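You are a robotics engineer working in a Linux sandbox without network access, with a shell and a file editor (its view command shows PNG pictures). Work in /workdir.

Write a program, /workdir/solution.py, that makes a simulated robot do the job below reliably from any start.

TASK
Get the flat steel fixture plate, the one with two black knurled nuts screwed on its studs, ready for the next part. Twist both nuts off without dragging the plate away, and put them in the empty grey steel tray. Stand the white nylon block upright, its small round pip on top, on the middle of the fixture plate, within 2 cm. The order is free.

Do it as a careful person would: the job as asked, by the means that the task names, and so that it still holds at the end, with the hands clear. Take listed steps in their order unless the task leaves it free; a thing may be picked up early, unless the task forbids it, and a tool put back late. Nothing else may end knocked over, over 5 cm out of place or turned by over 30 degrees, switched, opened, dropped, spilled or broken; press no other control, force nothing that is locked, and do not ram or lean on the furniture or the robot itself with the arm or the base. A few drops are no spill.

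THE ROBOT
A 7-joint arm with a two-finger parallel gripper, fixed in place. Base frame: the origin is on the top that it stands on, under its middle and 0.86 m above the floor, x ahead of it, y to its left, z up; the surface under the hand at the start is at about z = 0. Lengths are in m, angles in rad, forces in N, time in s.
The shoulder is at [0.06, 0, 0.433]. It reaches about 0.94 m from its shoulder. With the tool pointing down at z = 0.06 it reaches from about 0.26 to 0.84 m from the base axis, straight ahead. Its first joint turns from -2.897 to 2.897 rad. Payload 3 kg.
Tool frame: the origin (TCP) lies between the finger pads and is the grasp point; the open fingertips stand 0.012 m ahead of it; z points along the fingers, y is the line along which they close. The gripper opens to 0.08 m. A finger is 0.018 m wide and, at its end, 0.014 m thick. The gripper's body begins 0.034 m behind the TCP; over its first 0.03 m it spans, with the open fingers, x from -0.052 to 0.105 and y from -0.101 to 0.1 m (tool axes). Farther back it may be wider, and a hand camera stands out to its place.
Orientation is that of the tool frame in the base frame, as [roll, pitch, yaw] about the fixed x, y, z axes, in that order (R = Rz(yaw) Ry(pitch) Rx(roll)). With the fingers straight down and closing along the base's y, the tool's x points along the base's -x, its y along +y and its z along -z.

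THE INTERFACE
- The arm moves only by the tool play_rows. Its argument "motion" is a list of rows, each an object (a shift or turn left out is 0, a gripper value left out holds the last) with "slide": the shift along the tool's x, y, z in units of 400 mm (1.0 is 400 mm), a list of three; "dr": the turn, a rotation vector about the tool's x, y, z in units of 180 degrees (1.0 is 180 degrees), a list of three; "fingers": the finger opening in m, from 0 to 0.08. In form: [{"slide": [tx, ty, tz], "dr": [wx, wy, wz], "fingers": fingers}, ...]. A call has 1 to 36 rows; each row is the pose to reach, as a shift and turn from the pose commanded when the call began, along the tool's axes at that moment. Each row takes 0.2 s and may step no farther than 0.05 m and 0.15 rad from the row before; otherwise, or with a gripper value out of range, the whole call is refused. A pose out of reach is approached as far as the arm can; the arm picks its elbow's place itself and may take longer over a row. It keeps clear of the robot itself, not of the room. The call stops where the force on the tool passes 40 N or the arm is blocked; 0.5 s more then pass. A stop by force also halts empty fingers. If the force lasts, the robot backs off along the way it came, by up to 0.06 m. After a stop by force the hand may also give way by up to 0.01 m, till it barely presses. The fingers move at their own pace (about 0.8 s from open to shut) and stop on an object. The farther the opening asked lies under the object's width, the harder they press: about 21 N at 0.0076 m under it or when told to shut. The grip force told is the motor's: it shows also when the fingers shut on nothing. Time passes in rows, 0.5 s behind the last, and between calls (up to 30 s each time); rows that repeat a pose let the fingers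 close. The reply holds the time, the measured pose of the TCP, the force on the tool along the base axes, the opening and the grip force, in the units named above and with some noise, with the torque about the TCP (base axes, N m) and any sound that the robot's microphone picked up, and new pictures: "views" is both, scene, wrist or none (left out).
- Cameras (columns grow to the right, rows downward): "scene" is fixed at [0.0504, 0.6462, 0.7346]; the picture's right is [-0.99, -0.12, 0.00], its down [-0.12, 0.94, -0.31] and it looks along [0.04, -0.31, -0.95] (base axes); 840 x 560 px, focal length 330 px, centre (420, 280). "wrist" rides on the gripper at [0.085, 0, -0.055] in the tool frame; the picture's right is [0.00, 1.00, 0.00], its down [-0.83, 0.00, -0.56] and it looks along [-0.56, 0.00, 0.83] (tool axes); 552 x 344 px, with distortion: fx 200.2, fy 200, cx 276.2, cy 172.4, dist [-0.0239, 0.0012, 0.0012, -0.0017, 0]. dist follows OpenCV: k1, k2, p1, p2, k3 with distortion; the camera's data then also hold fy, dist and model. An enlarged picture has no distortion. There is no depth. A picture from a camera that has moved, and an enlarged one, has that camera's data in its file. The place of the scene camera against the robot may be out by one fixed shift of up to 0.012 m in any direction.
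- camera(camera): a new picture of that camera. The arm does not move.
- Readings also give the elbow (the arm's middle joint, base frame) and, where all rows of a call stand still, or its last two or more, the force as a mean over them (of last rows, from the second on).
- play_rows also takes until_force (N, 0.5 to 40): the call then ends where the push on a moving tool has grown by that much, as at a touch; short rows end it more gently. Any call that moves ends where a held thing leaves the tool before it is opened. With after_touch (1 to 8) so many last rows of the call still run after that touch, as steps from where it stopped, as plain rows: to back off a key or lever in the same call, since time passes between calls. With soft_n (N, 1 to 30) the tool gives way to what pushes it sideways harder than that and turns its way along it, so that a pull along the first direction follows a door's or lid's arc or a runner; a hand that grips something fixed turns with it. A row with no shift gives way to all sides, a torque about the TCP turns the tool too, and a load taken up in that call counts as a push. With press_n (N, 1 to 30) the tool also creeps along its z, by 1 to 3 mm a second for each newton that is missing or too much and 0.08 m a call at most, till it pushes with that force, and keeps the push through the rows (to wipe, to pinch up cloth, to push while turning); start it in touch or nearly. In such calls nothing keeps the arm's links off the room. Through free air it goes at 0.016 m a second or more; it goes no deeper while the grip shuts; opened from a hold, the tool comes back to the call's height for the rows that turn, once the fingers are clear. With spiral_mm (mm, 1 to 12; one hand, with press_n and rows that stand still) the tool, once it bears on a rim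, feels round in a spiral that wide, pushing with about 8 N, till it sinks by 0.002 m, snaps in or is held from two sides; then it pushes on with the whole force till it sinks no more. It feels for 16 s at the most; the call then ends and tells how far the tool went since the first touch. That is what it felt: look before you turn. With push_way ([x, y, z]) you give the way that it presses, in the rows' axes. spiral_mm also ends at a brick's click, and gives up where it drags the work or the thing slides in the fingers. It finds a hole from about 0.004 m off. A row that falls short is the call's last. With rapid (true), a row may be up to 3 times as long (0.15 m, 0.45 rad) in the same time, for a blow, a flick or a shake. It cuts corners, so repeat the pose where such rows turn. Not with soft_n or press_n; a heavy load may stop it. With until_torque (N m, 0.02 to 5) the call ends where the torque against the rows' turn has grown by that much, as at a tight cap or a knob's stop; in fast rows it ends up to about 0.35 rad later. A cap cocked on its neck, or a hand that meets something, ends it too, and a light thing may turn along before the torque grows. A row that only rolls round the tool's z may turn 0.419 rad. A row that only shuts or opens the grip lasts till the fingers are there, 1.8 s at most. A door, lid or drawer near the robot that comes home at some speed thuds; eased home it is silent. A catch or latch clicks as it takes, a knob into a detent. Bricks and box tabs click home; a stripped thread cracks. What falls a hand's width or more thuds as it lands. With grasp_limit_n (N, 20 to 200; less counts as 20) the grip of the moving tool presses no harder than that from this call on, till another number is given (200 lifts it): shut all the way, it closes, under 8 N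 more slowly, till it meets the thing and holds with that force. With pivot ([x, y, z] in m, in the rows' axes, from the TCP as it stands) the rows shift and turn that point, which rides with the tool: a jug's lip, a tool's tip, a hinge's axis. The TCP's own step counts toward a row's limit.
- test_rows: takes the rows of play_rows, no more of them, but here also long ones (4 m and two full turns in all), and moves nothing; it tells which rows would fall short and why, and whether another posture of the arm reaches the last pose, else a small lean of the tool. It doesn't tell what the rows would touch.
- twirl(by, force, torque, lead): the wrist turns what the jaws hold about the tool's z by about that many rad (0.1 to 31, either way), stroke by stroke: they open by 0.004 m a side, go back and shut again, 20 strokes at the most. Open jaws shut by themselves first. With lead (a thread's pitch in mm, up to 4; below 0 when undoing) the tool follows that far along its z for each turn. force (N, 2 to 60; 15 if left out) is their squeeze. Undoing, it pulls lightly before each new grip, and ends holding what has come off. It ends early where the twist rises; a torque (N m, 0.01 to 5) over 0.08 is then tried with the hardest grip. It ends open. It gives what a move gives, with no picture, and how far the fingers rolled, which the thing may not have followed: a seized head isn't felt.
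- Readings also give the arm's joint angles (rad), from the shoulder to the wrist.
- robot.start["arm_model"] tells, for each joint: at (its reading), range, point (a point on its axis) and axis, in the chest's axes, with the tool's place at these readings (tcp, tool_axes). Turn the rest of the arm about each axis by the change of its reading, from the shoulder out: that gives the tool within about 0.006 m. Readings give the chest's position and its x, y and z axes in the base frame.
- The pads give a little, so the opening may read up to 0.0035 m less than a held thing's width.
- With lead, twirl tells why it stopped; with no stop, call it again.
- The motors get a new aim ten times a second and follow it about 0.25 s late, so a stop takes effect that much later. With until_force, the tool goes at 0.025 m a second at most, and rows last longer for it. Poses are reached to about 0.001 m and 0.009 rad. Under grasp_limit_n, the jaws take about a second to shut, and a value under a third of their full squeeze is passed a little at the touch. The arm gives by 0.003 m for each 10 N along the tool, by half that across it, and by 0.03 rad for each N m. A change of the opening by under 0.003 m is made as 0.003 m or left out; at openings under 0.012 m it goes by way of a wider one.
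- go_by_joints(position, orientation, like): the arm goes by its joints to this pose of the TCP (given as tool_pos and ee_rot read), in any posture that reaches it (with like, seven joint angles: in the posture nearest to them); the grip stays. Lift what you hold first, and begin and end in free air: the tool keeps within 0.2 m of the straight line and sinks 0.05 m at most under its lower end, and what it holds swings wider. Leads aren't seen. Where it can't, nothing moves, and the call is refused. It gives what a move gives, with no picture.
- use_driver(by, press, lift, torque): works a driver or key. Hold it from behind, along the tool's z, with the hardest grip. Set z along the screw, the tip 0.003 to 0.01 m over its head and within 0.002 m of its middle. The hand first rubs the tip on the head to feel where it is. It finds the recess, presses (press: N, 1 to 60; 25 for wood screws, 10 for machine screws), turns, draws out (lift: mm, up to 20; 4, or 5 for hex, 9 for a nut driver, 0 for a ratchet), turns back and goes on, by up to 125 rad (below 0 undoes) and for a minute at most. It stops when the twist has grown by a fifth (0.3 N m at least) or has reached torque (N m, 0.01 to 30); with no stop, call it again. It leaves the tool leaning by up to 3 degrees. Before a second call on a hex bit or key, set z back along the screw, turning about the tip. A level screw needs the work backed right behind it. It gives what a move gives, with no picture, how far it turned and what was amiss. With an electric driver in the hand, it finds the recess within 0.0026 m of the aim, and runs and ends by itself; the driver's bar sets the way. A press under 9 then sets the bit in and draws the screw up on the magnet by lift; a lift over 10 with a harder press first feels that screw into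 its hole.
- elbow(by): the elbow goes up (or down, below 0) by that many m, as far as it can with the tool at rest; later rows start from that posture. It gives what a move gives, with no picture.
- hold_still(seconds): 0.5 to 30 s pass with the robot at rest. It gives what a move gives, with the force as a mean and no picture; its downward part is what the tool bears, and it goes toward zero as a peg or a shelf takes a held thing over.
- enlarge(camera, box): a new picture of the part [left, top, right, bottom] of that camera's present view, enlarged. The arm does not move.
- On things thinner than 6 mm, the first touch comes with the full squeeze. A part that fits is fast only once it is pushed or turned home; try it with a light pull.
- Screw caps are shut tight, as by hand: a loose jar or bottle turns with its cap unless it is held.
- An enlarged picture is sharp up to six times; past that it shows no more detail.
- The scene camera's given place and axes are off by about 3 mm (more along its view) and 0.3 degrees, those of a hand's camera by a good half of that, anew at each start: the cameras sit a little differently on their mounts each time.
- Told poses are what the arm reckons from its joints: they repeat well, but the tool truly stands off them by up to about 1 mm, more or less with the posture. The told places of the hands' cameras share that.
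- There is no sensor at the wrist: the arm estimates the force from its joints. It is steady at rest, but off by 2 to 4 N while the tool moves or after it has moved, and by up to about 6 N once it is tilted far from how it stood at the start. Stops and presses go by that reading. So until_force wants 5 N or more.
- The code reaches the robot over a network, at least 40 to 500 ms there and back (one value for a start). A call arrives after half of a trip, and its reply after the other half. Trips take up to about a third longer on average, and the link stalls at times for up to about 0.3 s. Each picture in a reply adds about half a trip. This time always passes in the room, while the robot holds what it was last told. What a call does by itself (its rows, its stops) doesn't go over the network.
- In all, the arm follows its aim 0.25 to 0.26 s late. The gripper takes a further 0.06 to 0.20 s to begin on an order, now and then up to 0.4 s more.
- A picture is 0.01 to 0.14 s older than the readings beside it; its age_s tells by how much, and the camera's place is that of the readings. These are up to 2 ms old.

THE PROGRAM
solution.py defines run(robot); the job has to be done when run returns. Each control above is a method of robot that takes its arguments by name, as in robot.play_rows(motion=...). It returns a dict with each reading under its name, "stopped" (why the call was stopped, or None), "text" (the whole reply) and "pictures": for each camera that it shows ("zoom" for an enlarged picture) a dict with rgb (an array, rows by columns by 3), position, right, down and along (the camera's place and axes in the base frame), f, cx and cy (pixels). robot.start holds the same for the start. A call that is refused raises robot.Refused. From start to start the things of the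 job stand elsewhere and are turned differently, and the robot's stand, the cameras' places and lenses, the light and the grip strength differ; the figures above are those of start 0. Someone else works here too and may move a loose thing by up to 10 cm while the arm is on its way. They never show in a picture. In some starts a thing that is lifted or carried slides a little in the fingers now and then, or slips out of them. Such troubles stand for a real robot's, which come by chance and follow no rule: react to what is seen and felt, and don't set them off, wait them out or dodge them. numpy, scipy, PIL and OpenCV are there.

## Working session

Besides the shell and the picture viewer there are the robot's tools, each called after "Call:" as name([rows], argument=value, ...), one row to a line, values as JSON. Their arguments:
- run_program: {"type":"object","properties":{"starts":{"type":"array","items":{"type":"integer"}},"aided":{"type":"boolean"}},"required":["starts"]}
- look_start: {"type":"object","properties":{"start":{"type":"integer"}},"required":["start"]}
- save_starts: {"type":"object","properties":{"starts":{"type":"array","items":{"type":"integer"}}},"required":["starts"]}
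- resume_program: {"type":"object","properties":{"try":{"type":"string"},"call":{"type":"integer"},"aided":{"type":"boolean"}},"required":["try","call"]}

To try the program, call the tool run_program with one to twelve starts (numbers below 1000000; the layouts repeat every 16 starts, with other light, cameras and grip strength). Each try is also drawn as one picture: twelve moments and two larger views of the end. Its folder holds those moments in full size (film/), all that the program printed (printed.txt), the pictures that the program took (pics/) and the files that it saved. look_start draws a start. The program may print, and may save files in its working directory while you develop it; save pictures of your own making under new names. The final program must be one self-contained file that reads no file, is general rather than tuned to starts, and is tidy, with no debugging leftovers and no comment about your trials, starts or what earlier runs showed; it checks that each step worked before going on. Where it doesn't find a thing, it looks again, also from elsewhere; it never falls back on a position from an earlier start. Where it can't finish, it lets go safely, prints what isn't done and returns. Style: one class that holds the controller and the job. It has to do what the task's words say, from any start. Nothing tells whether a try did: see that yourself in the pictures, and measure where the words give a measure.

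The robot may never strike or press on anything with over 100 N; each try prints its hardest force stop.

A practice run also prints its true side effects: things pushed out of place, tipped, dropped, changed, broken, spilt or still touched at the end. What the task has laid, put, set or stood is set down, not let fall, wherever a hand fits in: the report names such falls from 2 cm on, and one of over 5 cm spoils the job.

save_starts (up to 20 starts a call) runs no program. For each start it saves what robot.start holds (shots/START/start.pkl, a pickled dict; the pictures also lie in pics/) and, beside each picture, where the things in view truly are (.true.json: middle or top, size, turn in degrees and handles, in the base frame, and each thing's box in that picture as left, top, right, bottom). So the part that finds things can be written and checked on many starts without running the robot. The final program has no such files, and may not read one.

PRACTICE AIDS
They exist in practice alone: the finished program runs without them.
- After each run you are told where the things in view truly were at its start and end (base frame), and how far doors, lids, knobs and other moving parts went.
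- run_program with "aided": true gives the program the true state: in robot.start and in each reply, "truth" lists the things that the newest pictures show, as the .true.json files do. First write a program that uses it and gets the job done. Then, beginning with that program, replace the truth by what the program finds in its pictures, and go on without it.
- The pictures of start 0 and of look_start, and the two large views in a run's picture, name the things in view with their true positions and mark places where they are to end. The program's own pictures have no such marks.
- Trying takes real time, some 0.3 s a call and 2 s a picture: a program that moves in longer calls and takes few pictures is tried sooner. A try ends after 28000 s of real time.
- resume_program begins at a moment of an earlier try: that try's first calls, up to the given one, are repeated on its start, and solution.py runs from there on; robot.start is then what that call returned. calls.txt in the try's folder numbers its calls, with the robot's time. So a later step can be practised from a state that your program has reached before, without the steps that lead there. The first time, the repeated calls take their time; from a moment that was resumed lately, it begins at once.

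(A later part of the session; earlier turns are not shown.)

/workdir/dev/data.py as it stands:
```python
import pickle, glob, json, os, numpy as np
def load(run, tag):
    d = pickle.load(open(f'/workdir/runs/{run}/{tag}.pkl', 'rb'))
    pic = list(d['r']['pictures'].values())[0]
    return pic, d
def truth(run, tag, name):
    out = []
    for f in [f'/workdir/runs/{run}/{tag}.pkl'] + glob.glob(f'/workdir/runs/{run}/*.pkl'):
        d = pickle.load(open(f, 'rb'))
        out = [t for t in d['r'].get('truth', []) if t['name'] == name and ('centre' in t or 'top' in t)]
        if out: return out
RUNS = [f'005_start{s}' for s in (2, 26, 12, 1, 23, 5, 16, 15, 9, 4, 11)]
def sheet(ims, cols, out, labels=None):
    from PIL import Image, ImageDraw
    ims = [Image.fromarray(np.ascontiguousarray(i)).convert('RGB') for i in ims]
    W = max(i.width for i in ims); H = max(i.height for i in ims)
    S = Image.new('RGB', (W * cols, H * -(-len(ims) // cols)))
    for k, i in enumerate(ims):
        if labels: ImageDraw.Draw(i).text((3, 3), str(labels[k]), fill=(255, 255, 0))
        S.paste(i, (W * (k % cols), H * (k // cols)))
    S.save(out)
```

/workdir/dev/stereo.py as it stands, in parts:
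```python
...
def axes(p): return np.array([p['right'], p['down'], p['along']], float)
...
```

Call:
save_starts(starts=[100,101,102,103,104,105,106,107,108,109,110,111,112,113,114,115,116,117,118,119])

```text
shots/100: start.pkl, pics/000_scene.true.json, pics/000_wrist.true.json
shots/101: start.pkl, pics/000_scene.true.json, pics/000_wrist.true.json
shots/102: start.pkl, pics/000_scene.true.json, pics/000_wrist.true.json
shots/103: start.pkl, pics/000_scene.true.json, pics/000_wrist.true.json
shots/104: start.pkl, pics/000_scene.true.json, pics/000_wrist.true.json
shots/105: start.pkl, pics/000_scene.true.json, pics/000_wrist.true.json
shots/106: start.pkl, pics/000_scene.true.json, pics/000_wrist.true.json
shots/107: start.pkl, pics/000_scene.true.json, pics/000_wrist.true.json
shots/108: start.pkl, pics/000_scene.true.json, pics/000_wrist.true.json
shots/109: start.pkl, pics/000_scene.true.json, pics/000_wrist.true.json
shots/110: start.pkl, pics/000_scene.true.json, pics/000_wrist.true.json
shots/111: start.pkl, pics/000_scene.true.json, pics/000_wrist.true.json
shots/112: start.pkl, pics/000_scene.true.json, pics/000_wrist.true.json
shots/113: start.pkl, pics/000_scene.true.json, pics/000_wrist.true.json
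shots/114: start.pkl, pics/000_scene.true.json, pics/000_wrist.true.json
shots/115: start.pkl, pics/000_scene.true.json, pics/000_wrist.true.json
shots/116: start.pkl, pics/000_scene.true.json, pics/000_wrist.true.json
shots/117: start.pkl, pics/000_scene.true.json, pics/000_wrist.true.json
shots/118: start.pkl, pics/000_scene.true.json, pics/000_wrist.true.json
shots/119: start.pkl, pics/000_scene.true.json, pics/000_wrist.true.json
```

Call:
save_starts(starts=[120,121,122,123,124,125,126,127,128,129,130,131,132,133,134,135,136,137,138,139])

```text
shots/120: start.pkl, pics/000_scene.true.json, pics/000_wrist.true.json
shots/121: start.pkl, pics/000_scene.true.json, pics/000_wrist.true.json
shots/122: start.pkl, pics/000_scene.true.json, pics/000_wrist.true.json
shots/123: start.pkl, pics/000_scene.true.json, pics/000_wrist.true.json
shots/124: start.pkl, pics/000_scene.true.json, pics/000_wrist.true.json
shots/125: start.pkl, pics/000_scene.true.json, pics/000_wrist.true.json
shots/126: start.pkl, pics/000_scene.true.json, pics/000_wrist.true.json
shots/127: start.pkl, pics/000_scene.true.json, pics/000_wrist.true.json
shots/128: start.pkl, pics/000_scene.true.json, pics/000_wrist.true.json
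shots/129: start.pkl, pics/000_scene.true.json, pics/000_wrist.true.json
shots/130: start.pkl, pics/000_scene.true.json, pics/000_wrist.true.json
shots/131: start.pkl, pics/000_scene.true.json, pics/000_wrist.true.json
shots/132: start.pkl, pics/000_scene.true.json, pics/000_wrist.true.json
shots/133: start.pkl, pics/000_scene.true.json, pics/000_wrist.true.json
shots/134: start.pkl, pics/000_scene.true.json, pics/000_wrist.true.json
shots/135: start.pkl, pics/000_scene.true.json, pics/000_wrist.true.json
shots/136: start.pkl, pics/000_scene.true.json, pics/000_wrist.true.json
shots/137: start.pkl, pics/000_scene.true.json, pics/000_wrist.true.json
shots/138: start.pkl, pics/000_scene.true.json, pics/000_wrist.true.json
shots/139: start.pkl, pics/000_scene.true.json, pics/000_wrist.true.json
```

Call:
save_starts(starts=[140,141,142,143,144,145,146,147,148,149,150,151,152,153,154,155,156,157,158,159])

```text
shots/140: start.pkl, pics/000_scene.true.json, pics/000_wrist.true.json
shots/141: start.pkl, pics/000_scene.true.json, pics/000_wrist.true.json
shots/142: start.pkl, pics/000_scene.true.json, pics/000_wrist.true.json
shots/143: start.pkl, pics/000_scene.true.json, pics/000_wrist.true.json
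shots/144: start.pkl, pics/000_scene.true.json, pics/000_wrist.true.json
shots/145: start.pkl, pics/000_scene.true.json, pics/000_wrist.true.json
shots/146: start.pkl, pics/000_scene.true.json, pics/000_wrist.true.json
shots/147: start.pkl, pics/000_scene.true.json, pics/000_wrist.true.json
shots/148: start.pkl, pics/000_scene.true.json, pics/000_wrist.true.json
shots/149: start.pkl, pics/000_scene.true.json, pics/000_wrist.true.json
shots/150: start.pkl, pics/000_scene.true.json, pics/000_wrist.true.json
shots/151: start.pkl, pics/000_scene.true.json, pics/000_wrist.true.json
shots/152: start.pkl, pics/000_scene.true.json, pics/000_wrist.true.json
shots/153: start.pkl, pics/000_scene.true.json, pics/000_wrist.true.json
shots/154: start.pkl, pics/000_scene.true.json, pics/000_wrist.true.json
shots/155: start.pkl, pics/000_scene.true.json, pics/000_wrist.true.json
shots/156: start.pkl, pics/000_scene.true.json, pics/000_wrist.true.json
shots/157: start.pkl, pics/000_scene.true.json, pics/000_wrist.true.json
shots/158: start.pkl, pics/000_scene.true.json, pics/000_wrist.true.json
shots/159: start.pkl, pics/000_scene.true.json, pics/000_wrist.true.json
```

Call:
save_starts(starts=[160,161,162,163,164,165,166,167,168,169,170,171,172,173,174,175,176,177,178,179])

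```text
shots/160: start.pkl, pics/000_scene.true.json, pics/000_wrist.true.json
shots/161: start.pkl, pics/000_scene.true.json, pics/000_wrist.true.json
shots/162: start.pkl, pics/000_scene.true.json, pics/000_wrist.true.json
shots/163: start.pkl, pics/000_scene.true.json, pics/000_wrist.true.json
shots/164: start.pkl, pics/000_scene.true.json, pics/000_wrist.true.json
shots/165: start.pkl, pics/000_scene.true.json, pics/000_wrist.true.json
shots/166: start.pkl, pics/000_scene.true.json, pics/000_wrist.true.json
shots/167: start.pkl, pics/000_scene.true.json, pics/000_wrist.true.json
shots/168: start.pkl, pics/000_scene.true.json, pics/000_wrist.true.json
shots/169: start.pkl, pics/000_scene.true.json, pics/000_wrist.true.json
shots/170: start.pkl, pics/000_scene.true.json, pics/000_wrist.true.json
shots/171: start.pkl, pics/000_scene.true.json, pics/000_wrist.true.json
shots/172: start.pkl, pics/000_scene.true.json, pics/000_wrist.true.json
shots/173: start.pkl, pics/000_scene.true.json, pics/000_wrist.true.json
shots/174: start.pkl, pics/000_scene.true.json, pics/000_wrist.true.json
shots/175: start.pkl, pics/000_scene.true.json, pics/000_wrist.true.json
shots/176: start.pkl, pics/000_scene.true.json, pics/000_wrist.true.json
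shots/177: start.pkl, pics/000_scene.true.json, pics/000_wrist.true.json
shots/178: start.pkl, pics/000_scene.true.json, pics/000_wrist.true.json
shots/179: start.pkl, pics/000_scene.true.json, pics/000_wrist.true.json
```

Call:
save_starts(starts=[180,181,182,183,184,185,186,187,188,189,190,191,192,193,194,195,196,197,198,199])

```text
shots/180: start.pkl, pics/000_scene.true.json, pics/000_wrist.true.json
shots/181: start.pkl, pics/000_scene.true.json, pics/000_wrist.true.json
shots/182: start.pkl, pics/000_scene.true.json, pics/000_wrist.true.json
shots/183: start.pkl, pics/000_scene.true.json, pics/000_wrist.true.json
shots/184: start.pkl, pics/000_scene.true.json, pics/000_wrist.true.json
shots/185: start.pkl, pics/000_scene.true.json, pics/000_wrist.true.json
shots/186: start.pkl, pics/000_scene.true.json, pics/000_wrist.true.json
shots/187: start.pkl, pics/000_scene.true.json, pics/000_wrist.true.json
shots/188: start.pkl, pics/000_scene.true.json, pics/000_wrist.true.json
shots/189: start.pkl, pics/000_scene.true.json, pics/000_wrist.true.json
shots/190: start.pkl, pics/000_scene.true.json, pics/000_wrist.true.json
shots/191: start.pkl, pics/000_scene.true.json, pics/000_wrist.true.json
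shots/192: start.pkl, pics/000_scene.true.json, pics/000_wrist.true.json
shots/193: start.pkl, pics/000_scene.true.json, pics/000_wrist.true.json
shots/194: start.pkl, pics/000_scene.true.json, pics/000_wrist.true.json
shots/195: start.pkl, pics/000_scene.true.json, pics/000_wrist.true.json
shots/196: start.pkl, pics/000_scene.true.json, pics/000_wrist.true.json
shots/197: start.pkl, pics/000_scene.true.json, pics/000_wrist.true.json
shots/198: start.pkl, pics/000_scene.true.json, pics/000_wrist.true.json
shots/199: start.pkl, pics/000_scene.true.json, pics/000_wrist.true.json
```

```bash
cd /workdir
python3 - <<'E'
import pickle,json,numpy as np,os
rows=[]
for s in sorted(map(int,os.listdir('shots'))):
    d=pickle.load(open(f'shots/{s}/start.pkl','rb'))
    T={}
    for c in ('scene','wrist'):
        for th in json.load(open(f'shots/{s}/pics/000_{c}.true.json'))['things']:
            if 'centre' in th: T[th['name']]=th
    P=np.array(T['fixture plate']['centre']);P[2]=0; a=np.radians(T['fixture plate']['yaw']);u=np.array([np.cos(a),np.sin(a),0]);v=np.array([-u[1],u[0],0])
    p=np.array(d['tool_pos'])
    t=np.linspace(0,1,50)[:,None]
    lever=P-0.268*u+(0.298+0.115*t)*v+np.array([0,0,1])*(0.22+0.255*t)
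    q=lever-p
    k=np.argmin(np.abs(q[:,2]-0.07))
    ram=P-0.32*u+0.27*v-p
    rows.append((np.hypot(*q[k,:2]),s,s%16,p,np.round(q[k],3),np.round(ram[:2],3),T['fixture plate']['yaw'],T['nylon blank']['yaw'],T['nylon blank']['tilt'],d['ee_rot']))
rows.sort(key=lambda r:r[0])
for r in rows[:26]: print(r[1],r[2],r[3],'lever',r[4],'ram',r[5])
A=np.array([r[3] for r in rows]); print(A.min(0),A.max(0),len(rows), set((r[6],r[7],r[8]) for r in rows), np.hypot(A[:,0],A[:,1]).min(), np.hypot(A[:,0],A[:,1]).max())
print([(r[1],r[3].tolist()) for r in rows if r[2]==15])
E
```

```text
44 12 [0.0542 0.5356 0.3311] lever [-0.039  0.018  0.071] ram [ 0.003 -0.097]
2 2 [0.0175 0.4851 0.2504] lever [-0.046 -0.029  0.068] ram [-0.032 -0.117]
101 5 [0.0383 0.484  0.3314] lever [-0.059  0.033  0.071] ram [-0.017 -0.081]
26 10 [0.0809 0.5286 0.3311] lever [-0.065  0.025  0.071] ram [-0.024 -0.09 ]
167 7 [0.0369 0.5587 0.3083] lever [-0.049 -0.05   0.068] ram [-0.016 -0.156]
23 7 [0.0372 0.5584 0.2898] lever [-0.044 -0.054  0.071] ram [-0.016 -0.156]
134 6 [0.0375 0.5588 0.2765] lever [-0.04  -0.06   0.068] ram [-0.017 -0.156]
168 8 [0.0548 0.557  0.2978] lever [-0.063 -0.051  0.068] ram [-0.034 -0.154]
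104 8 [0.0779 0.5284 0.2591] lever [-0.075 -0.034  0.07 ] ram [-0.057 -0.126]
152 8 [0.0595 0.5571 0.2462] lever [-0.052 -0.068  0.067] ram [-0.039 -0.154]
157 13 [0.0657 0.5558 0.2439] lever [-0.058 -0.067  0.07 ] ram [-0.045 -0.153]
115 3 [0.0631 0.4849 0.225 ] lever [-0.084 -0.037  0.068] ram [-0.077 -0.117]
121 9 [0.065  0.4883 0.2405] lever [-0.09  -0.036  0.068] ram [-0.079 -0.121]
138 10 [0.1207 0.4699 0.2567] lever [-0.082  0.06   0.073] ram [-0.064 -0.031]
196 4 [0.0724 0.4459 0.3318] lever [-0.057  0.107  0.07 ] ram [-0.016 -0.007]
109 13 [0.1294 0.4676 0.2458] lever [-0.121  0.021  0.068] ram [-0.109 -0.065]
180 4 [-0.0161  0.4253  0.314 ] lever [0.037 0.123 0.073] ram [0.073 0.013]
103 7 [-0.0045  0.3863  0.3308] lever [-0.016  0.131  0.071] ram [0.025 0.016]
7 7 [0.1211 0.4703 0.3009] lever [-0.131  0.037  0.07 ] ram [-0.1   -0.068]
143 15 [0.296  0.3455 0.2287] lever [-0.144 -0.012  0.069] ram [-0.196 -0.075]
174 14 [0.1217 0.4485 0.2341] lever [-0.145  0.002  0.069] ram [-0.136 -0.081]
114 2 [0.0763 0.55   0.3149] lever [-0.127 -0.073  0.072] ram [-0.09  -0.182]
12 12 [0.1255 0.3909 0.2236] lever [-0.075  0.128  0.069] ram [-0.069  0.048]
183 7 [0.0877 0.4004 0.3228] lever [-0.105  0.114  0.069] ram [-0.067  0.002]
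1 1 [-0.0489  0.6701  0.3311] lever [ 0.029 -0.153  0.071] ram [ 0.07  -0.267]
125 13 [0.     0.6718 0.331 ] lever [-0.02  -0.155  0.071] ram [ 0.021 -0.269]
[-0.0489  0.0109  0.2212] [0.5527 0.6718 0.3318] 136 {(0.0, 0.0, 0), (45.0, 45.0, 0)} 0.3356876077545908 0.6718993749066894
[(143, [0.296, 0.3455, 0.2287]), (159, [0.3075, 0.3603, 0.2226]), (31, [0.4103, 0.2424, 0.2212]), (127, [0.4545, 0.327, 0.3141]), (191, [0.4774, 0.2923, 0.2989]), (15, [0.4982, 0.255, 0.2465]), (175, [0.5254, 0.1738, 0.265]), (111, [0.4859, 0.0575, 0.2858])]
```

```bash
cd /workdir
cd dev; python3 -c "
from data import *
import cv2
out=[]
for r,t in [('005_start16','look'),('005_start12','look'),('005_start5','over'),('005_start15','look')]:
    g=np.log(cv2.GaussianBlur(load(r,t)[0]['rgb'].astype(np.float32),(0,0),1.0)+8)
    lum=g.mean(2); w=g[...,0]-g[...,2]
    out+= [load(r,t)[0]['rgb'], np.clip((w+0.3)/0.9*255,0,255).astype(np.uint8), np.clip((lum-3.2)/2.2*255,0,255).astype(np.uint8)]
sheet(out,3,'../view/a.png')
"
```

```text
(no output)
```

View /workdir/view/a.png

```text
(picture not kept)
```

```bash
cd /workdir/dev
cat > vis.py <<'E'
import itertools, math, warnings
from types import SimpleNamespace as Record
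import cv2, numpy as np
from scipy.spatial.transform import Rotation

def box(x, y, z):
    return np.array(list(itertools.product(x, y, z)), float)
def cuboid(l, w, h):
    return box((-l / 2, l / 2), (-w / 2, w / 2), (0, h))
RING = np.array([[math.cos(a), math.sin(a)] for a in np.linspace(0, 2 * math.pi, 24, endpoint=False)])
PLATE_TOP = 0.016
PLATE = Record(points=box((-.07, .07), (-.045, .045), (PLATE_TOP,)), cue=(0, -1.6, 0.5))
TRAY = Record(points=cuboid(.2, .13, .04), cue=(0, -2.0, 0))
BLOCK = Record(points=cuboid(.05, .03, .04), cue=(1, 0, 0))
BLOCK_SIDE = Record(points=cuboid(.05, .04, .03), cue=(1, 0, 0))
BLOCK_END = Record(points=cuboid(.04, .03, .05), cue=(1, 0, 0))
NUT = Record(points=np.array([[*(0.014 * c), z] for c in RING for z in (0, .02)]), cue=(-1.5, -0.5, 0))
NUT_SIDE = Record(points=np.array([[x, 0.014 * c[0], 0.014 * (1 + c[1])] for c in RING for x in (-.01, .01)]), cue=(-1.5, -0.5, 0))

def hand_parts(opening):
    half = opening / 2
    parts = []
    for s in (-1, 1):
        parts.append(np.vstack([box((-.010, .010), (s * half, s * (half + .014)), (.012, -.008)),
                                box((-.011, .011), (s * (half + .004), s * (half + .027)), (-.034,))]))
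    parts.append(np.vstack([box((-.02, .02), (-.101, .101), (-.034,)), box((-.032, .032), (-.101, .101), (-.05, -.10))]))
    return parts

def make_view(pic, pos, rot, opening):
    v = Record(rgb=pic['rgb'], eye=np.asarray(pic['position'], float), axes=np.array([pic['right'], pic['down'], pic['along']], float),
               lens=np.array([[pic['f'], 0, pic['cx']], [0, pic['f'], pic['cy']], [0, 0, 1.0]]))
    hand = np.zeros(v.rgb.shape[:2], np.uint8)
    for part in hand_parts(opening):
        px = project(v, pos + part @ rot.T)
        cv2.fillConvexPoly(hand, cv2.convexHull(np.clip(px, -2e4, 2e4).astype(np.int32)), 1)
    k = 2 * int(pic['f'] * 0.035) + 1
    v.hidden = cv2.dilate(hand, np.ones((k, k), np.uint8)) > 0
    log = np.log(cv2.GaussianBlur(v.rgb.astype(np.float32), (0, 0), 0.8) + 8)
    v.tone = np.dstack([log.mean(2), log[..., 0] - log[..., 2]])
    v.tone[v.hidden] = np.nan
    return v

def project(v, pts):
    q = (pts - v.eye) @ (v.lens @ v.axes).T
    return q[..., :2] / np.maximum(q[..., 2:], 1e-3)

def sample(v, px):
    px = np.asarray(px, np.float32)
    flat = px.reshape(-1, px.shape[-2], 2)
    out = cv2.remap(v.tone, flat, None, cv2.INTER_LINEAR, borderMode=cv2.BORDER_CONSTANT, borderValue=(np.nan,) * 4)
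    return out.reshape(px.shape)

def placed(points, poses):
    """points in the base frame for poses (..., [x, y, z, yaw])"""
    poses = np.asarray(poses, float)[..., None, :]
    c, s = np.cos(poses[..., 3]), np.sin(poses[..., 3])
    x, y, z = points.T
    return np.stack([c * x - s * y, s * x + c * y, z + 0 * c], -1) + poses[..., :3]

def cue_of(shape, step):
    a, b, c = shape.cue
    return a * step[..., 0] + b * step[..., 1] + c * np.abs(step[..., 0])

def contrast(v, shape, pose, poses, gap):
    px = project(v, placed(shape.points, pose))
    hull = cv2.convexHull(px.astype(np.float32), returnPoints=False).ravel()
    hull = np.append(hull, hull[0])
    run = np.concatenate([[0], np.cumsum(np.linalg.norm(np.diff(px[hull], axis=0), axis=1))])
    at = (np.arange(64) + 0.5) / 64 * run[-1]
    rim = np.stack([np.interp(at, run, shape.points[hull, i]) for i in range(3)], 1)
    side = np.diff(px[hull], axis=0)[np.searchsorted(run, at) - 1]
    inward = side[:, ::-1] * [-1, 1] / np.linalg.norm(side, axis=1, keepdims=True)
    scale = v.lens[0, 0] / max((pose[:3] - v.eye) @ v.axes[2], 0.03)
    shift = inward * max(1.8, gap * scale)
    edge = project(v, placed(rim, poses))
    step = sum(sample(v, edge + k * shift) - sample(v, edge - k * shift) for k in (0.35, 1.0)) / 2
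    return np.tanh(cue_of(shape, step))

def fit(views, shape, pose, reach=0.016):
    pose = np.array(pose, float)
    radius = np.linalg.norm(shape.points[:, :2], axis=1).max()
    grid = box(*[np.linspace(-1, 1, 5)] * 3)
    grid = np.c_[grid[:, :2], np.zeros(len(grid)), grid[:, 2] / radius]
    while reach > 0.0003:
        poses = pose + grid * reach
        c = np.concatenate([contrast(v, shape, pose, poses, reach * 0.7) for v in views], 1)
        pose = poses[np.nan_to_num(c, nan=0.05).mean(1).argmax()]
        reach *= 0.6
    c = np.array([contrast(v, shape, pose, pose[None], 0.002)[0] for v in views])
    seen = np.isfinite(c)
    good = np.sort(c[seen])
    return Record(shape=shape, pose=pose, seen=seen.mean(), score=good.mean() if len(good) else 0, weak=good[:max(1, len(good) // 3)].mean() if len(good) else 0)

def candidates(v, shape, centre, span, count=5, base=0.0):
    length, width, _ = np.ptp(shape.points, axis=0)
    z = base + shape.points[:, 2].mean()
    res = width / 10 if width < 0.05 else 0.005
    n = int(span / res)
    g = np.arange(-n, n + 1) * res
    flat = np.stack([*np.meshgrid(g, g), np.zeros((len(g), len(g)))], -1).reshape(-1, 3)
    a, b = round(length / 2 / res), round(width / 2 / res)
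    found = []
    for yaw in np.arange(0, math.pi, math.pi / (18 if width > 0.05 else 6)):
        pts = placed(flat, [centre[0], centre[1], z, yaw]).reshape(len(g), len(g), 3)
        tone = sample(v, project(v, pts))
        known = np.isfinite(tone[..., 0])
        if not known.any(): return []
        sides = []
        for axis, half, other in ((1, a, b), (0, b, a)):
            step = np.nan_to_num(np.roll(tone, 2, axis) - np.roll(tone, -2, axis))
            step = cv2.blur(step, (3, 2 * other - 1) if axis else (2 * other - 1, 3))
            sides += [np.roll(np.tanh(cue_of(shape, s * step)), -s * half, axis) for s in (-1, 1)]
        sides = np.sort(sides, 0)
        score = sides.mean(0) + sides[:2].mean(0)
        peaks = np.argwhere((score == cv2.dilate(score, np.ones((2 * b + 1,) * 2, np.uint8))) & (score > 0.15) & known)
        found += [(score[i, j], np.array([*pts[i, j, :2], base, yaw])) for i, j in peaks]
    out = []
    for s, pose in sorted(found, key=lambda f: -f[0]):
        if len(out) < count and all(np.linalg.norm(pose[:2] - o[:2]) > width * 0.6 for o in out):
            out.append(pose)
    return out

def inside(v, shape, pose, shrink=0.8):
    px = project(v, placed(shape.points, pose))
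    px = (px - px.mean(0)) * shrink + px.mean(0)
    m = np.zeros(v.hidden.shape, np.uint8)
    cv2.fillConvexPoly(m, cv2.convexHull(np.clip(px, -2e4, 2e4).astype(np.int32)), 1)
    return v.tone[(m > 0) & ~v.hidden]
E
cat > tv.py <<'E'
import sys, time
from data import *
from vis import *
def getview(run, tag):
    pic, d = load(run, tag); pic = dict(pic)
    if 'dist' in pic:
        K = np.array([[pic['f'], 0, pic['cx']], [0, pic['fy'], pic['cy']], [0, 0, 1]]); K2 = K.copy(); K2[1, 1] = pic['f']
        pic['rgb'] = cv2.undistort(pic['rgb'], K, np.array(pic['dist']), None, K2)
    return make_view(pic, d['p'], d['R'], d['r']['grip_width'])
def draw(img, v, f, col):
    px = project(v, placed(f.shape.points, f.pose))
    cv2.polylines(img, [cv2.convexHull(np.round(px * 8).astype(np.int32))], True, col, 1, cv2.LINE_AA, 3)
def err(f, t):
    c = t.get('centre', t.get('top'))
    return np.round((f.pose[:2] - c[:2]) * 1000, 1), round((math.degrees(f.pose[3]) - t['yaw'] + 90) % 180 - 90, 1)
if __name__ == '__main__':
    tag = sys.argv[1]; out = []
    for run in RUNS:
        v = getview(run, tag); img = v.rgb.copy(); img[v.hidden] //= 2
        line = run[9:]
        for name, shape, col in (('fixture plate', PLATE, (255, 0, 0)), ('arbor tray', TRAY, (0, 255, 0)), ('nylon blank', BLOCK, (0, 255, 255))):
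            t0 = time.time()
            fs = [fit([v], shape, p) for p in candidates(v, shape, v.eye[:2] + v.axes[2][:2] * 0.4, 0.45)]
            fs = [f for f in fs if f.seen > 0.5 and np.median(inside(v, shape, f.pose)[:, 1]) > -0.3]
            fs.sort(key=lambda f: -(f.score + f.weak))
            if fs:
                draw(img, v, fs[0], col); e = err(fs[0], truth(run, tag, name)[0])
                line += f' | {e[0]} {e[1]} ' + ' '.join(f'{f.score:.2f}/{f.weak:.2f}' for f in fs[:2])
        print(line, round(time.time() - t0, 1)); out.append(img)
    sheet(out[:9], 3, '../view/a.png', RUNS)
E
python3 tv.py look; python3 tv.py over
```

```text
Traceback (most recent call last):
  File "/workdir/dev/tv.py", line 19, in <module>
    v = getview(run, tag); img = v.rgb.copy(); img[v.hidden] //= 2
  File "/workdir/dev/tv.py", line 9, in getview
    return make_view(pic, d['p'], d['R'], d['r']['grip_width'])
                                          ~~~~~~^^^^^^^^^^^^^^
KeyError: 'grip_width'
Traceback (most recent call last):
  File "/workdir/dev/tv.py", line 19, in <module>
    v = getview(run, tag); img = v.rgb.copy(); img[v.hidden] //= 2
  File "/workdir/dev/tv.py", line 9, in getview
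    return make_view(pic, d['p'], d['R'], d['r']['grip_width'])
                                          ~~~~~~^^^^^^^^^^^^^^
KeyError: 'grip_width'
```

```bash
cd /workdir && ls . dev runs view 2>/dev/null && cat dev/vis.py && cat dev/tv.py
```

```text
.:
dev
pics
runs
shots
solution.py
start0
view

dev:
base.py
data.py
e1.py
e2.py
e3.py
e4.py
sheet.py
stereo.py
tv.py
vis.py

runs:
003_start0
004_start0
005_start1
005_start11
005_start12
005_start15
005_start16
005_start2
005_start23
005_start26
005_start4
005_start44
005_start5
005_start9
006_start15

view:
a.png
b.png
scene0.png
scene1.png
scene2.png
scene3.png
wrist.png
import itertools, math, warnings
from types import SimpleNamespace as Record
import cv2, numpy as np
from scipy.spatial.transform import Rotation

def box(x, y, z):
    return np.array(list(itertools.product(x, y, z)), float)
def cuboid(l, w, h):
    return box((-l / 2, l / 2), (-w / 2, w / 2), (0, h))
RING = np.array([[math.cos(a), math.sin(a)] for a in np.linspace(0, 2 * math.pi, 24, endpoint=False)])
PLATE_TOP = 0.016
PLATE = Record(points=box((-.07, .07), (-.045, .045), (PLATE_TOP,)), cue=(0, -1.6, 0.5))
TRAY = Record(points=cuboid(.2, .13, .04), cue=(0, -2.0, 0))
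BLOCK = Record(points=cuboid(.05, .03, .04), cue=(1, 0, 0))
BLOCK_SIDE = Record(points=cuboid(.05, .04, .03), cue=(1, 0, 0))
BLOCK_END = Record(points=cuboid(.04, .03, .05), cue=(1, 0, 0))
NUT = Record(points=np.array([[*(0.014 * c), z] for c in RING for z in (0, .02)]), cue=(-1.5, -0.5, 0))
NUT_SIDE = Record(points=np.array([[x, 0.014 * c[0], 0.014 * (1 + c[1])] for c in RING for x in (-.01, .01)]), cue=(-1.5, -0.5, 0))

def hand_parts(opening):
    half = opening / 2
    parts = []
    for s in (-1, 1):
        parts.append(np.vstack([box((-.010, .010), (s * half, s * (half + .014)), (.012, -.008)),
                                box((-.011, .011), (s * (half + .004), s * (half + .027)), (-.034,))]))
    parts.append(np.vstack([box((-.02, .02), (-.101, .101), (-.034,)), box((-.032, .032), (-.101, .101), (-.05, -.10))]))
    return parts

def make_view(pic, pos, rot, opening):
    v = Record(rgb=pic['rgb'], eye=np.asarray(pic['position'], float), axes=np.array([pic['right'], pic['down'], pic['along']], float),
               lens=np.array([[pic['f'], 0, pic['cx']], [0, pic['f'], pic['cy']], [0, 0, 1.0]]))
    hand = np.zeros(v.rgb.shape[:2], np.uint8)
    for part in hand_parts(opening):
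        px = project(v, pos + part @ rot.T)
        cv2.fillConvexPoly(hand, cv2.convexHull(np.clip(px, -2e4, 2e4).astype(np.int32)), 1)
    k = 2 * int(pic['f'] * 0.035) + 1
    v.hidden = cv2.dilate(hand, np.ones((k, k), np.uint8)) > 0
    log = np.log(cv2.GaussianBlur(v.rgb.astype(np.float32), (0, 0), 0.8) + 8)
    v.tone = np.dstack([log.mean(2), log[..., 0] - log[..., 2]])
    v.tone[v.hidden] = np.nan
    return v

def project(v, pts):
    q = (pts - v.eye) @ (v.lens @ v.axes).T
    return q[..., :2] / np.maximum(q[..., 2:], 1e-3)

def sample(v, px):
    px = np.asarray(px, np.float32)
    flat = px.reshape(-1, px.shape[-2], 2)
    out = cv2.remap(v.tone, flat, None, cv2.INTER_LINEAR, borderMode=cv2.BORDER_CONSTANT, borderValue=(np.nan,) * 4)
    return out.reshape(px.shape)

def placed(points, poses):
    """points in the base frame for poses (..., [x, y, z, yaw])"""
    poses = np.asarray(poses, float)[..., None, :]
    c, s = np.cos(poses[..., 3]), np.sin(poses[..., 3])
    x, y, z = points.T
    return np.stack([c * x - s * y, s * x + c * y, z + 0 * c], -1) + poses[..., :3]

def cue_of(shape, step):
    a, b, c = shape.cue
    return a * step[..., 0] + b * step[..., 1] + c * np.abs(step[..., 0])

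def contrast(v, shape, pose, poses, gap):
    px = project(v, placed(shape.points, pose))
    hull = cv2.convexHull(px.astype(np.float32), returnPoints=False).ravel()
    hull = np.append(hull, hull[0])
    run = np.concatenate([[0], np.cumsum(np.linalg.norm(np.diff(px[hull], axis=0), axis=1))])
    at = (np.arange(64) + 0.5) / 64 * run[-1]
    rim = np.stack([np.interp(at, run, shape.points[hull, i]) for i in range(3)], 1)
    side = np.diff(px[hull], axis=0)[np.searchsorted(run, at) - 1]
    inward = side[:, ::-1] * [-1, 1] / np.linalg.norm(side, axis=1, keepdims=True)
    scale = v.lens[0, 0] / max((pose[:3] - v.eye) @ v.axes[2], 0.03)
    shift = inward * max(1.8, gap * scale)
    edge = project(v, placed(rim, poses))
    step = sum(sample(v, edge + k * shift) - sample(v, edge - k * shift) for k in (0.35, 1.0)) / 2
    return np.tanh(cue_of(shape, step))

def fit(views, shape, pose, reach=0.016):
    pose = np.array(pose, float)
    radius = np.linalg.norm(shape.points[:, :2], axis=1).max()
    grid = box(*[np.linspace(-1, 1, 5)] * 3)
    grid = np.c_[grid[:, :2], np.zeros(len(grid)), grid[:, 2] / radius]
    while reach > 0.0003:
        poses = pose + grid * reach
        c = np.concatenate([contrast(v, shape, pose, poses, reach * 0.7) for v in views], 1)
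        pose = poses[np.nan_to_num(c, nan=0.05).mean(1).argmax()]
        reach *= 0.6
    c = np.array([contrast(v, shape, pose, pose[None], 0.002)[0] for v in views])
    seen = np.isfinite(c)
    good = np.sort(c[seen])
    return Record(shape=shape, pose=pose, seen=seen.mean(), score=good.mean() if len(good) else 0, weak=good[:max(1, len(good) // 3)].mean() if len(good) else 0)

def candidates(v, shape, centre, span, count=5, base=0.0):
    length, width, _ = np.ptp(shape.points, axis=0)
    z = base + shape.points[:, 2].mean()
    res = width / 10 if width < 0.05 else 0.005
    n = int(span / res)
    g = np.arange(-n, n + 1) * res
    flat = np.stack([*np.meshgrid(g, g), np.zeros((len(g), len(g)))], -1).reshape(-1, 3)
    a, b = round(length / 2 / res), round(width / 2 / res)
    found = []
    for yaw in np.arange(0, math.pi, math.pi / (18 if width > 0.05 else 6)):
        pts = placed(flat, [centre[0], centre[1], z, yaw]).reshape(len(g), len(g), 3)
        tone = sample(v, project(v, pts))
        known = np.isfinite(tone[..., 0])
        if not known.any(): return []
        sides = []
        for axis, half, other in ((1, a, b), (0, b, a)):
            step = np.nan_to_num(np.roll(tone, 2, axis) - np.roll(tone, -2, axis))
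            step = cv2.blur(step, (3, 2 * other - 1) if axis else (2 * other - 1, 3))
            sides += [np.roll(np.tanh(cue_of(shape, s * step)), -s * half, axis) for s in (-1, 1)]
        sides = np.sort(sides, 0)
        score = sides.mean(0) + sides[:2].mean(0)
        peaks = np.argwhere((score == cv2.dilate(score, np.ones((2 * b + 1,) * 2, np.uint8))) & (score > 0.15) & known)
        found += [(score[i, j], np.array([*pts[i, j, :2], base, yaw])) for i, j in peaks]
    out = []
    for s, pose in sorted(found, key=lambda f: -f[0]):
        if len(out) < count and all(np.linalg.norm(pose[:2] - o[:2]) > width * 0.6 for o in out):
            out.append(pose)
    return out

def inside(v, shape, pose, shrink=0.8):
    px = project(v, placed(shape.points, pose))
    px = (px - px.mean(0)) * shrink + px.mean(0)
    m = np.zeros(v.hidden.shape, np.uint8)
    cv2.fillConvexPoly(m, cv2.convexHull(np.clip(px, -2e4, 2e4).astype(np.int32)), 1)
    return v.tone[(m > 0) & ~v.hidden]
import sys, time
from data import *
from vis import *
def getview(run, tag):
    pic, d = load(run, tag); pic = dict(pic)
    if 'dist' in pic:
        K = np.array([[pic['f'], 0, pic['cx']], [0, pic['fy'], pic['cy']], [0, 0, 1]]); K2 = K.copy(); K2[1, 1] = pic['f']
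        pic['rgb'] = cv2.undistort(pic['rgb'], K, np.array(pic['dist']), None, K2)
    return make_view(pic, d['p'], d['R'], d['r']['grip_width'])
def draw(img, v, f, col):
    px = project(v, placed(f.shape.points, f.pose))
    cv2.polylines(img, [cv2.convexHull(np.round(px * 8).astype(np.int32))], True, col, 1, cv2.LINE_AA, 3)
def err(f, t):
    c = t.get('centre', t.get('top'))
    return np.round((f.pose[:2] - c[:2]) * 1000, 1), round((math.degrees(f.pose[3]) - t['yaw'] + 90) % 180 - 90, 1)
if __name__ == '__main__':
    tag = sys.argv[1]; out = []
    for run in RUNS:
        v = getview(run, tag); img = v.rgb.copy(); img[v.hidden] //= 2
        line = run[9:]
        for name, shape, col in (('fixture plate', PLATE, (255, 0, 0)), ('arbor tray', TRAY, (0, 255, 0)), ('nylon blank', BLOCK, (0, 255, 255))):
            t0 = time.time()
            fs = [fit([v], shape, p) for p in candidates(v, shape, v.eye[:2] + v.axes[2][:2] * 0.4, 0.45)]
            fs = [f for f in fs if f.seen > 0.5 and np.median(inside(v, shape, f.pose)[:, 1]) > -0.3]
            fs.sort(key=lambda f: -(f.score + f.weak))
            if fs:
                draw(img, v, fs[0], col); e = err(fs[0], truth(run, tag, name)[0])
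                line += f' | {e[0]} {e[1]} ' + ' '.join(f'{f.score:.2f}/{f.weak:.2f}' for f in fs[:2])
        print(line, round(time.time() - t0, 1)); out.append(img)
    sheet(out[:9], 3, '../view/a.png', RUNS)
```

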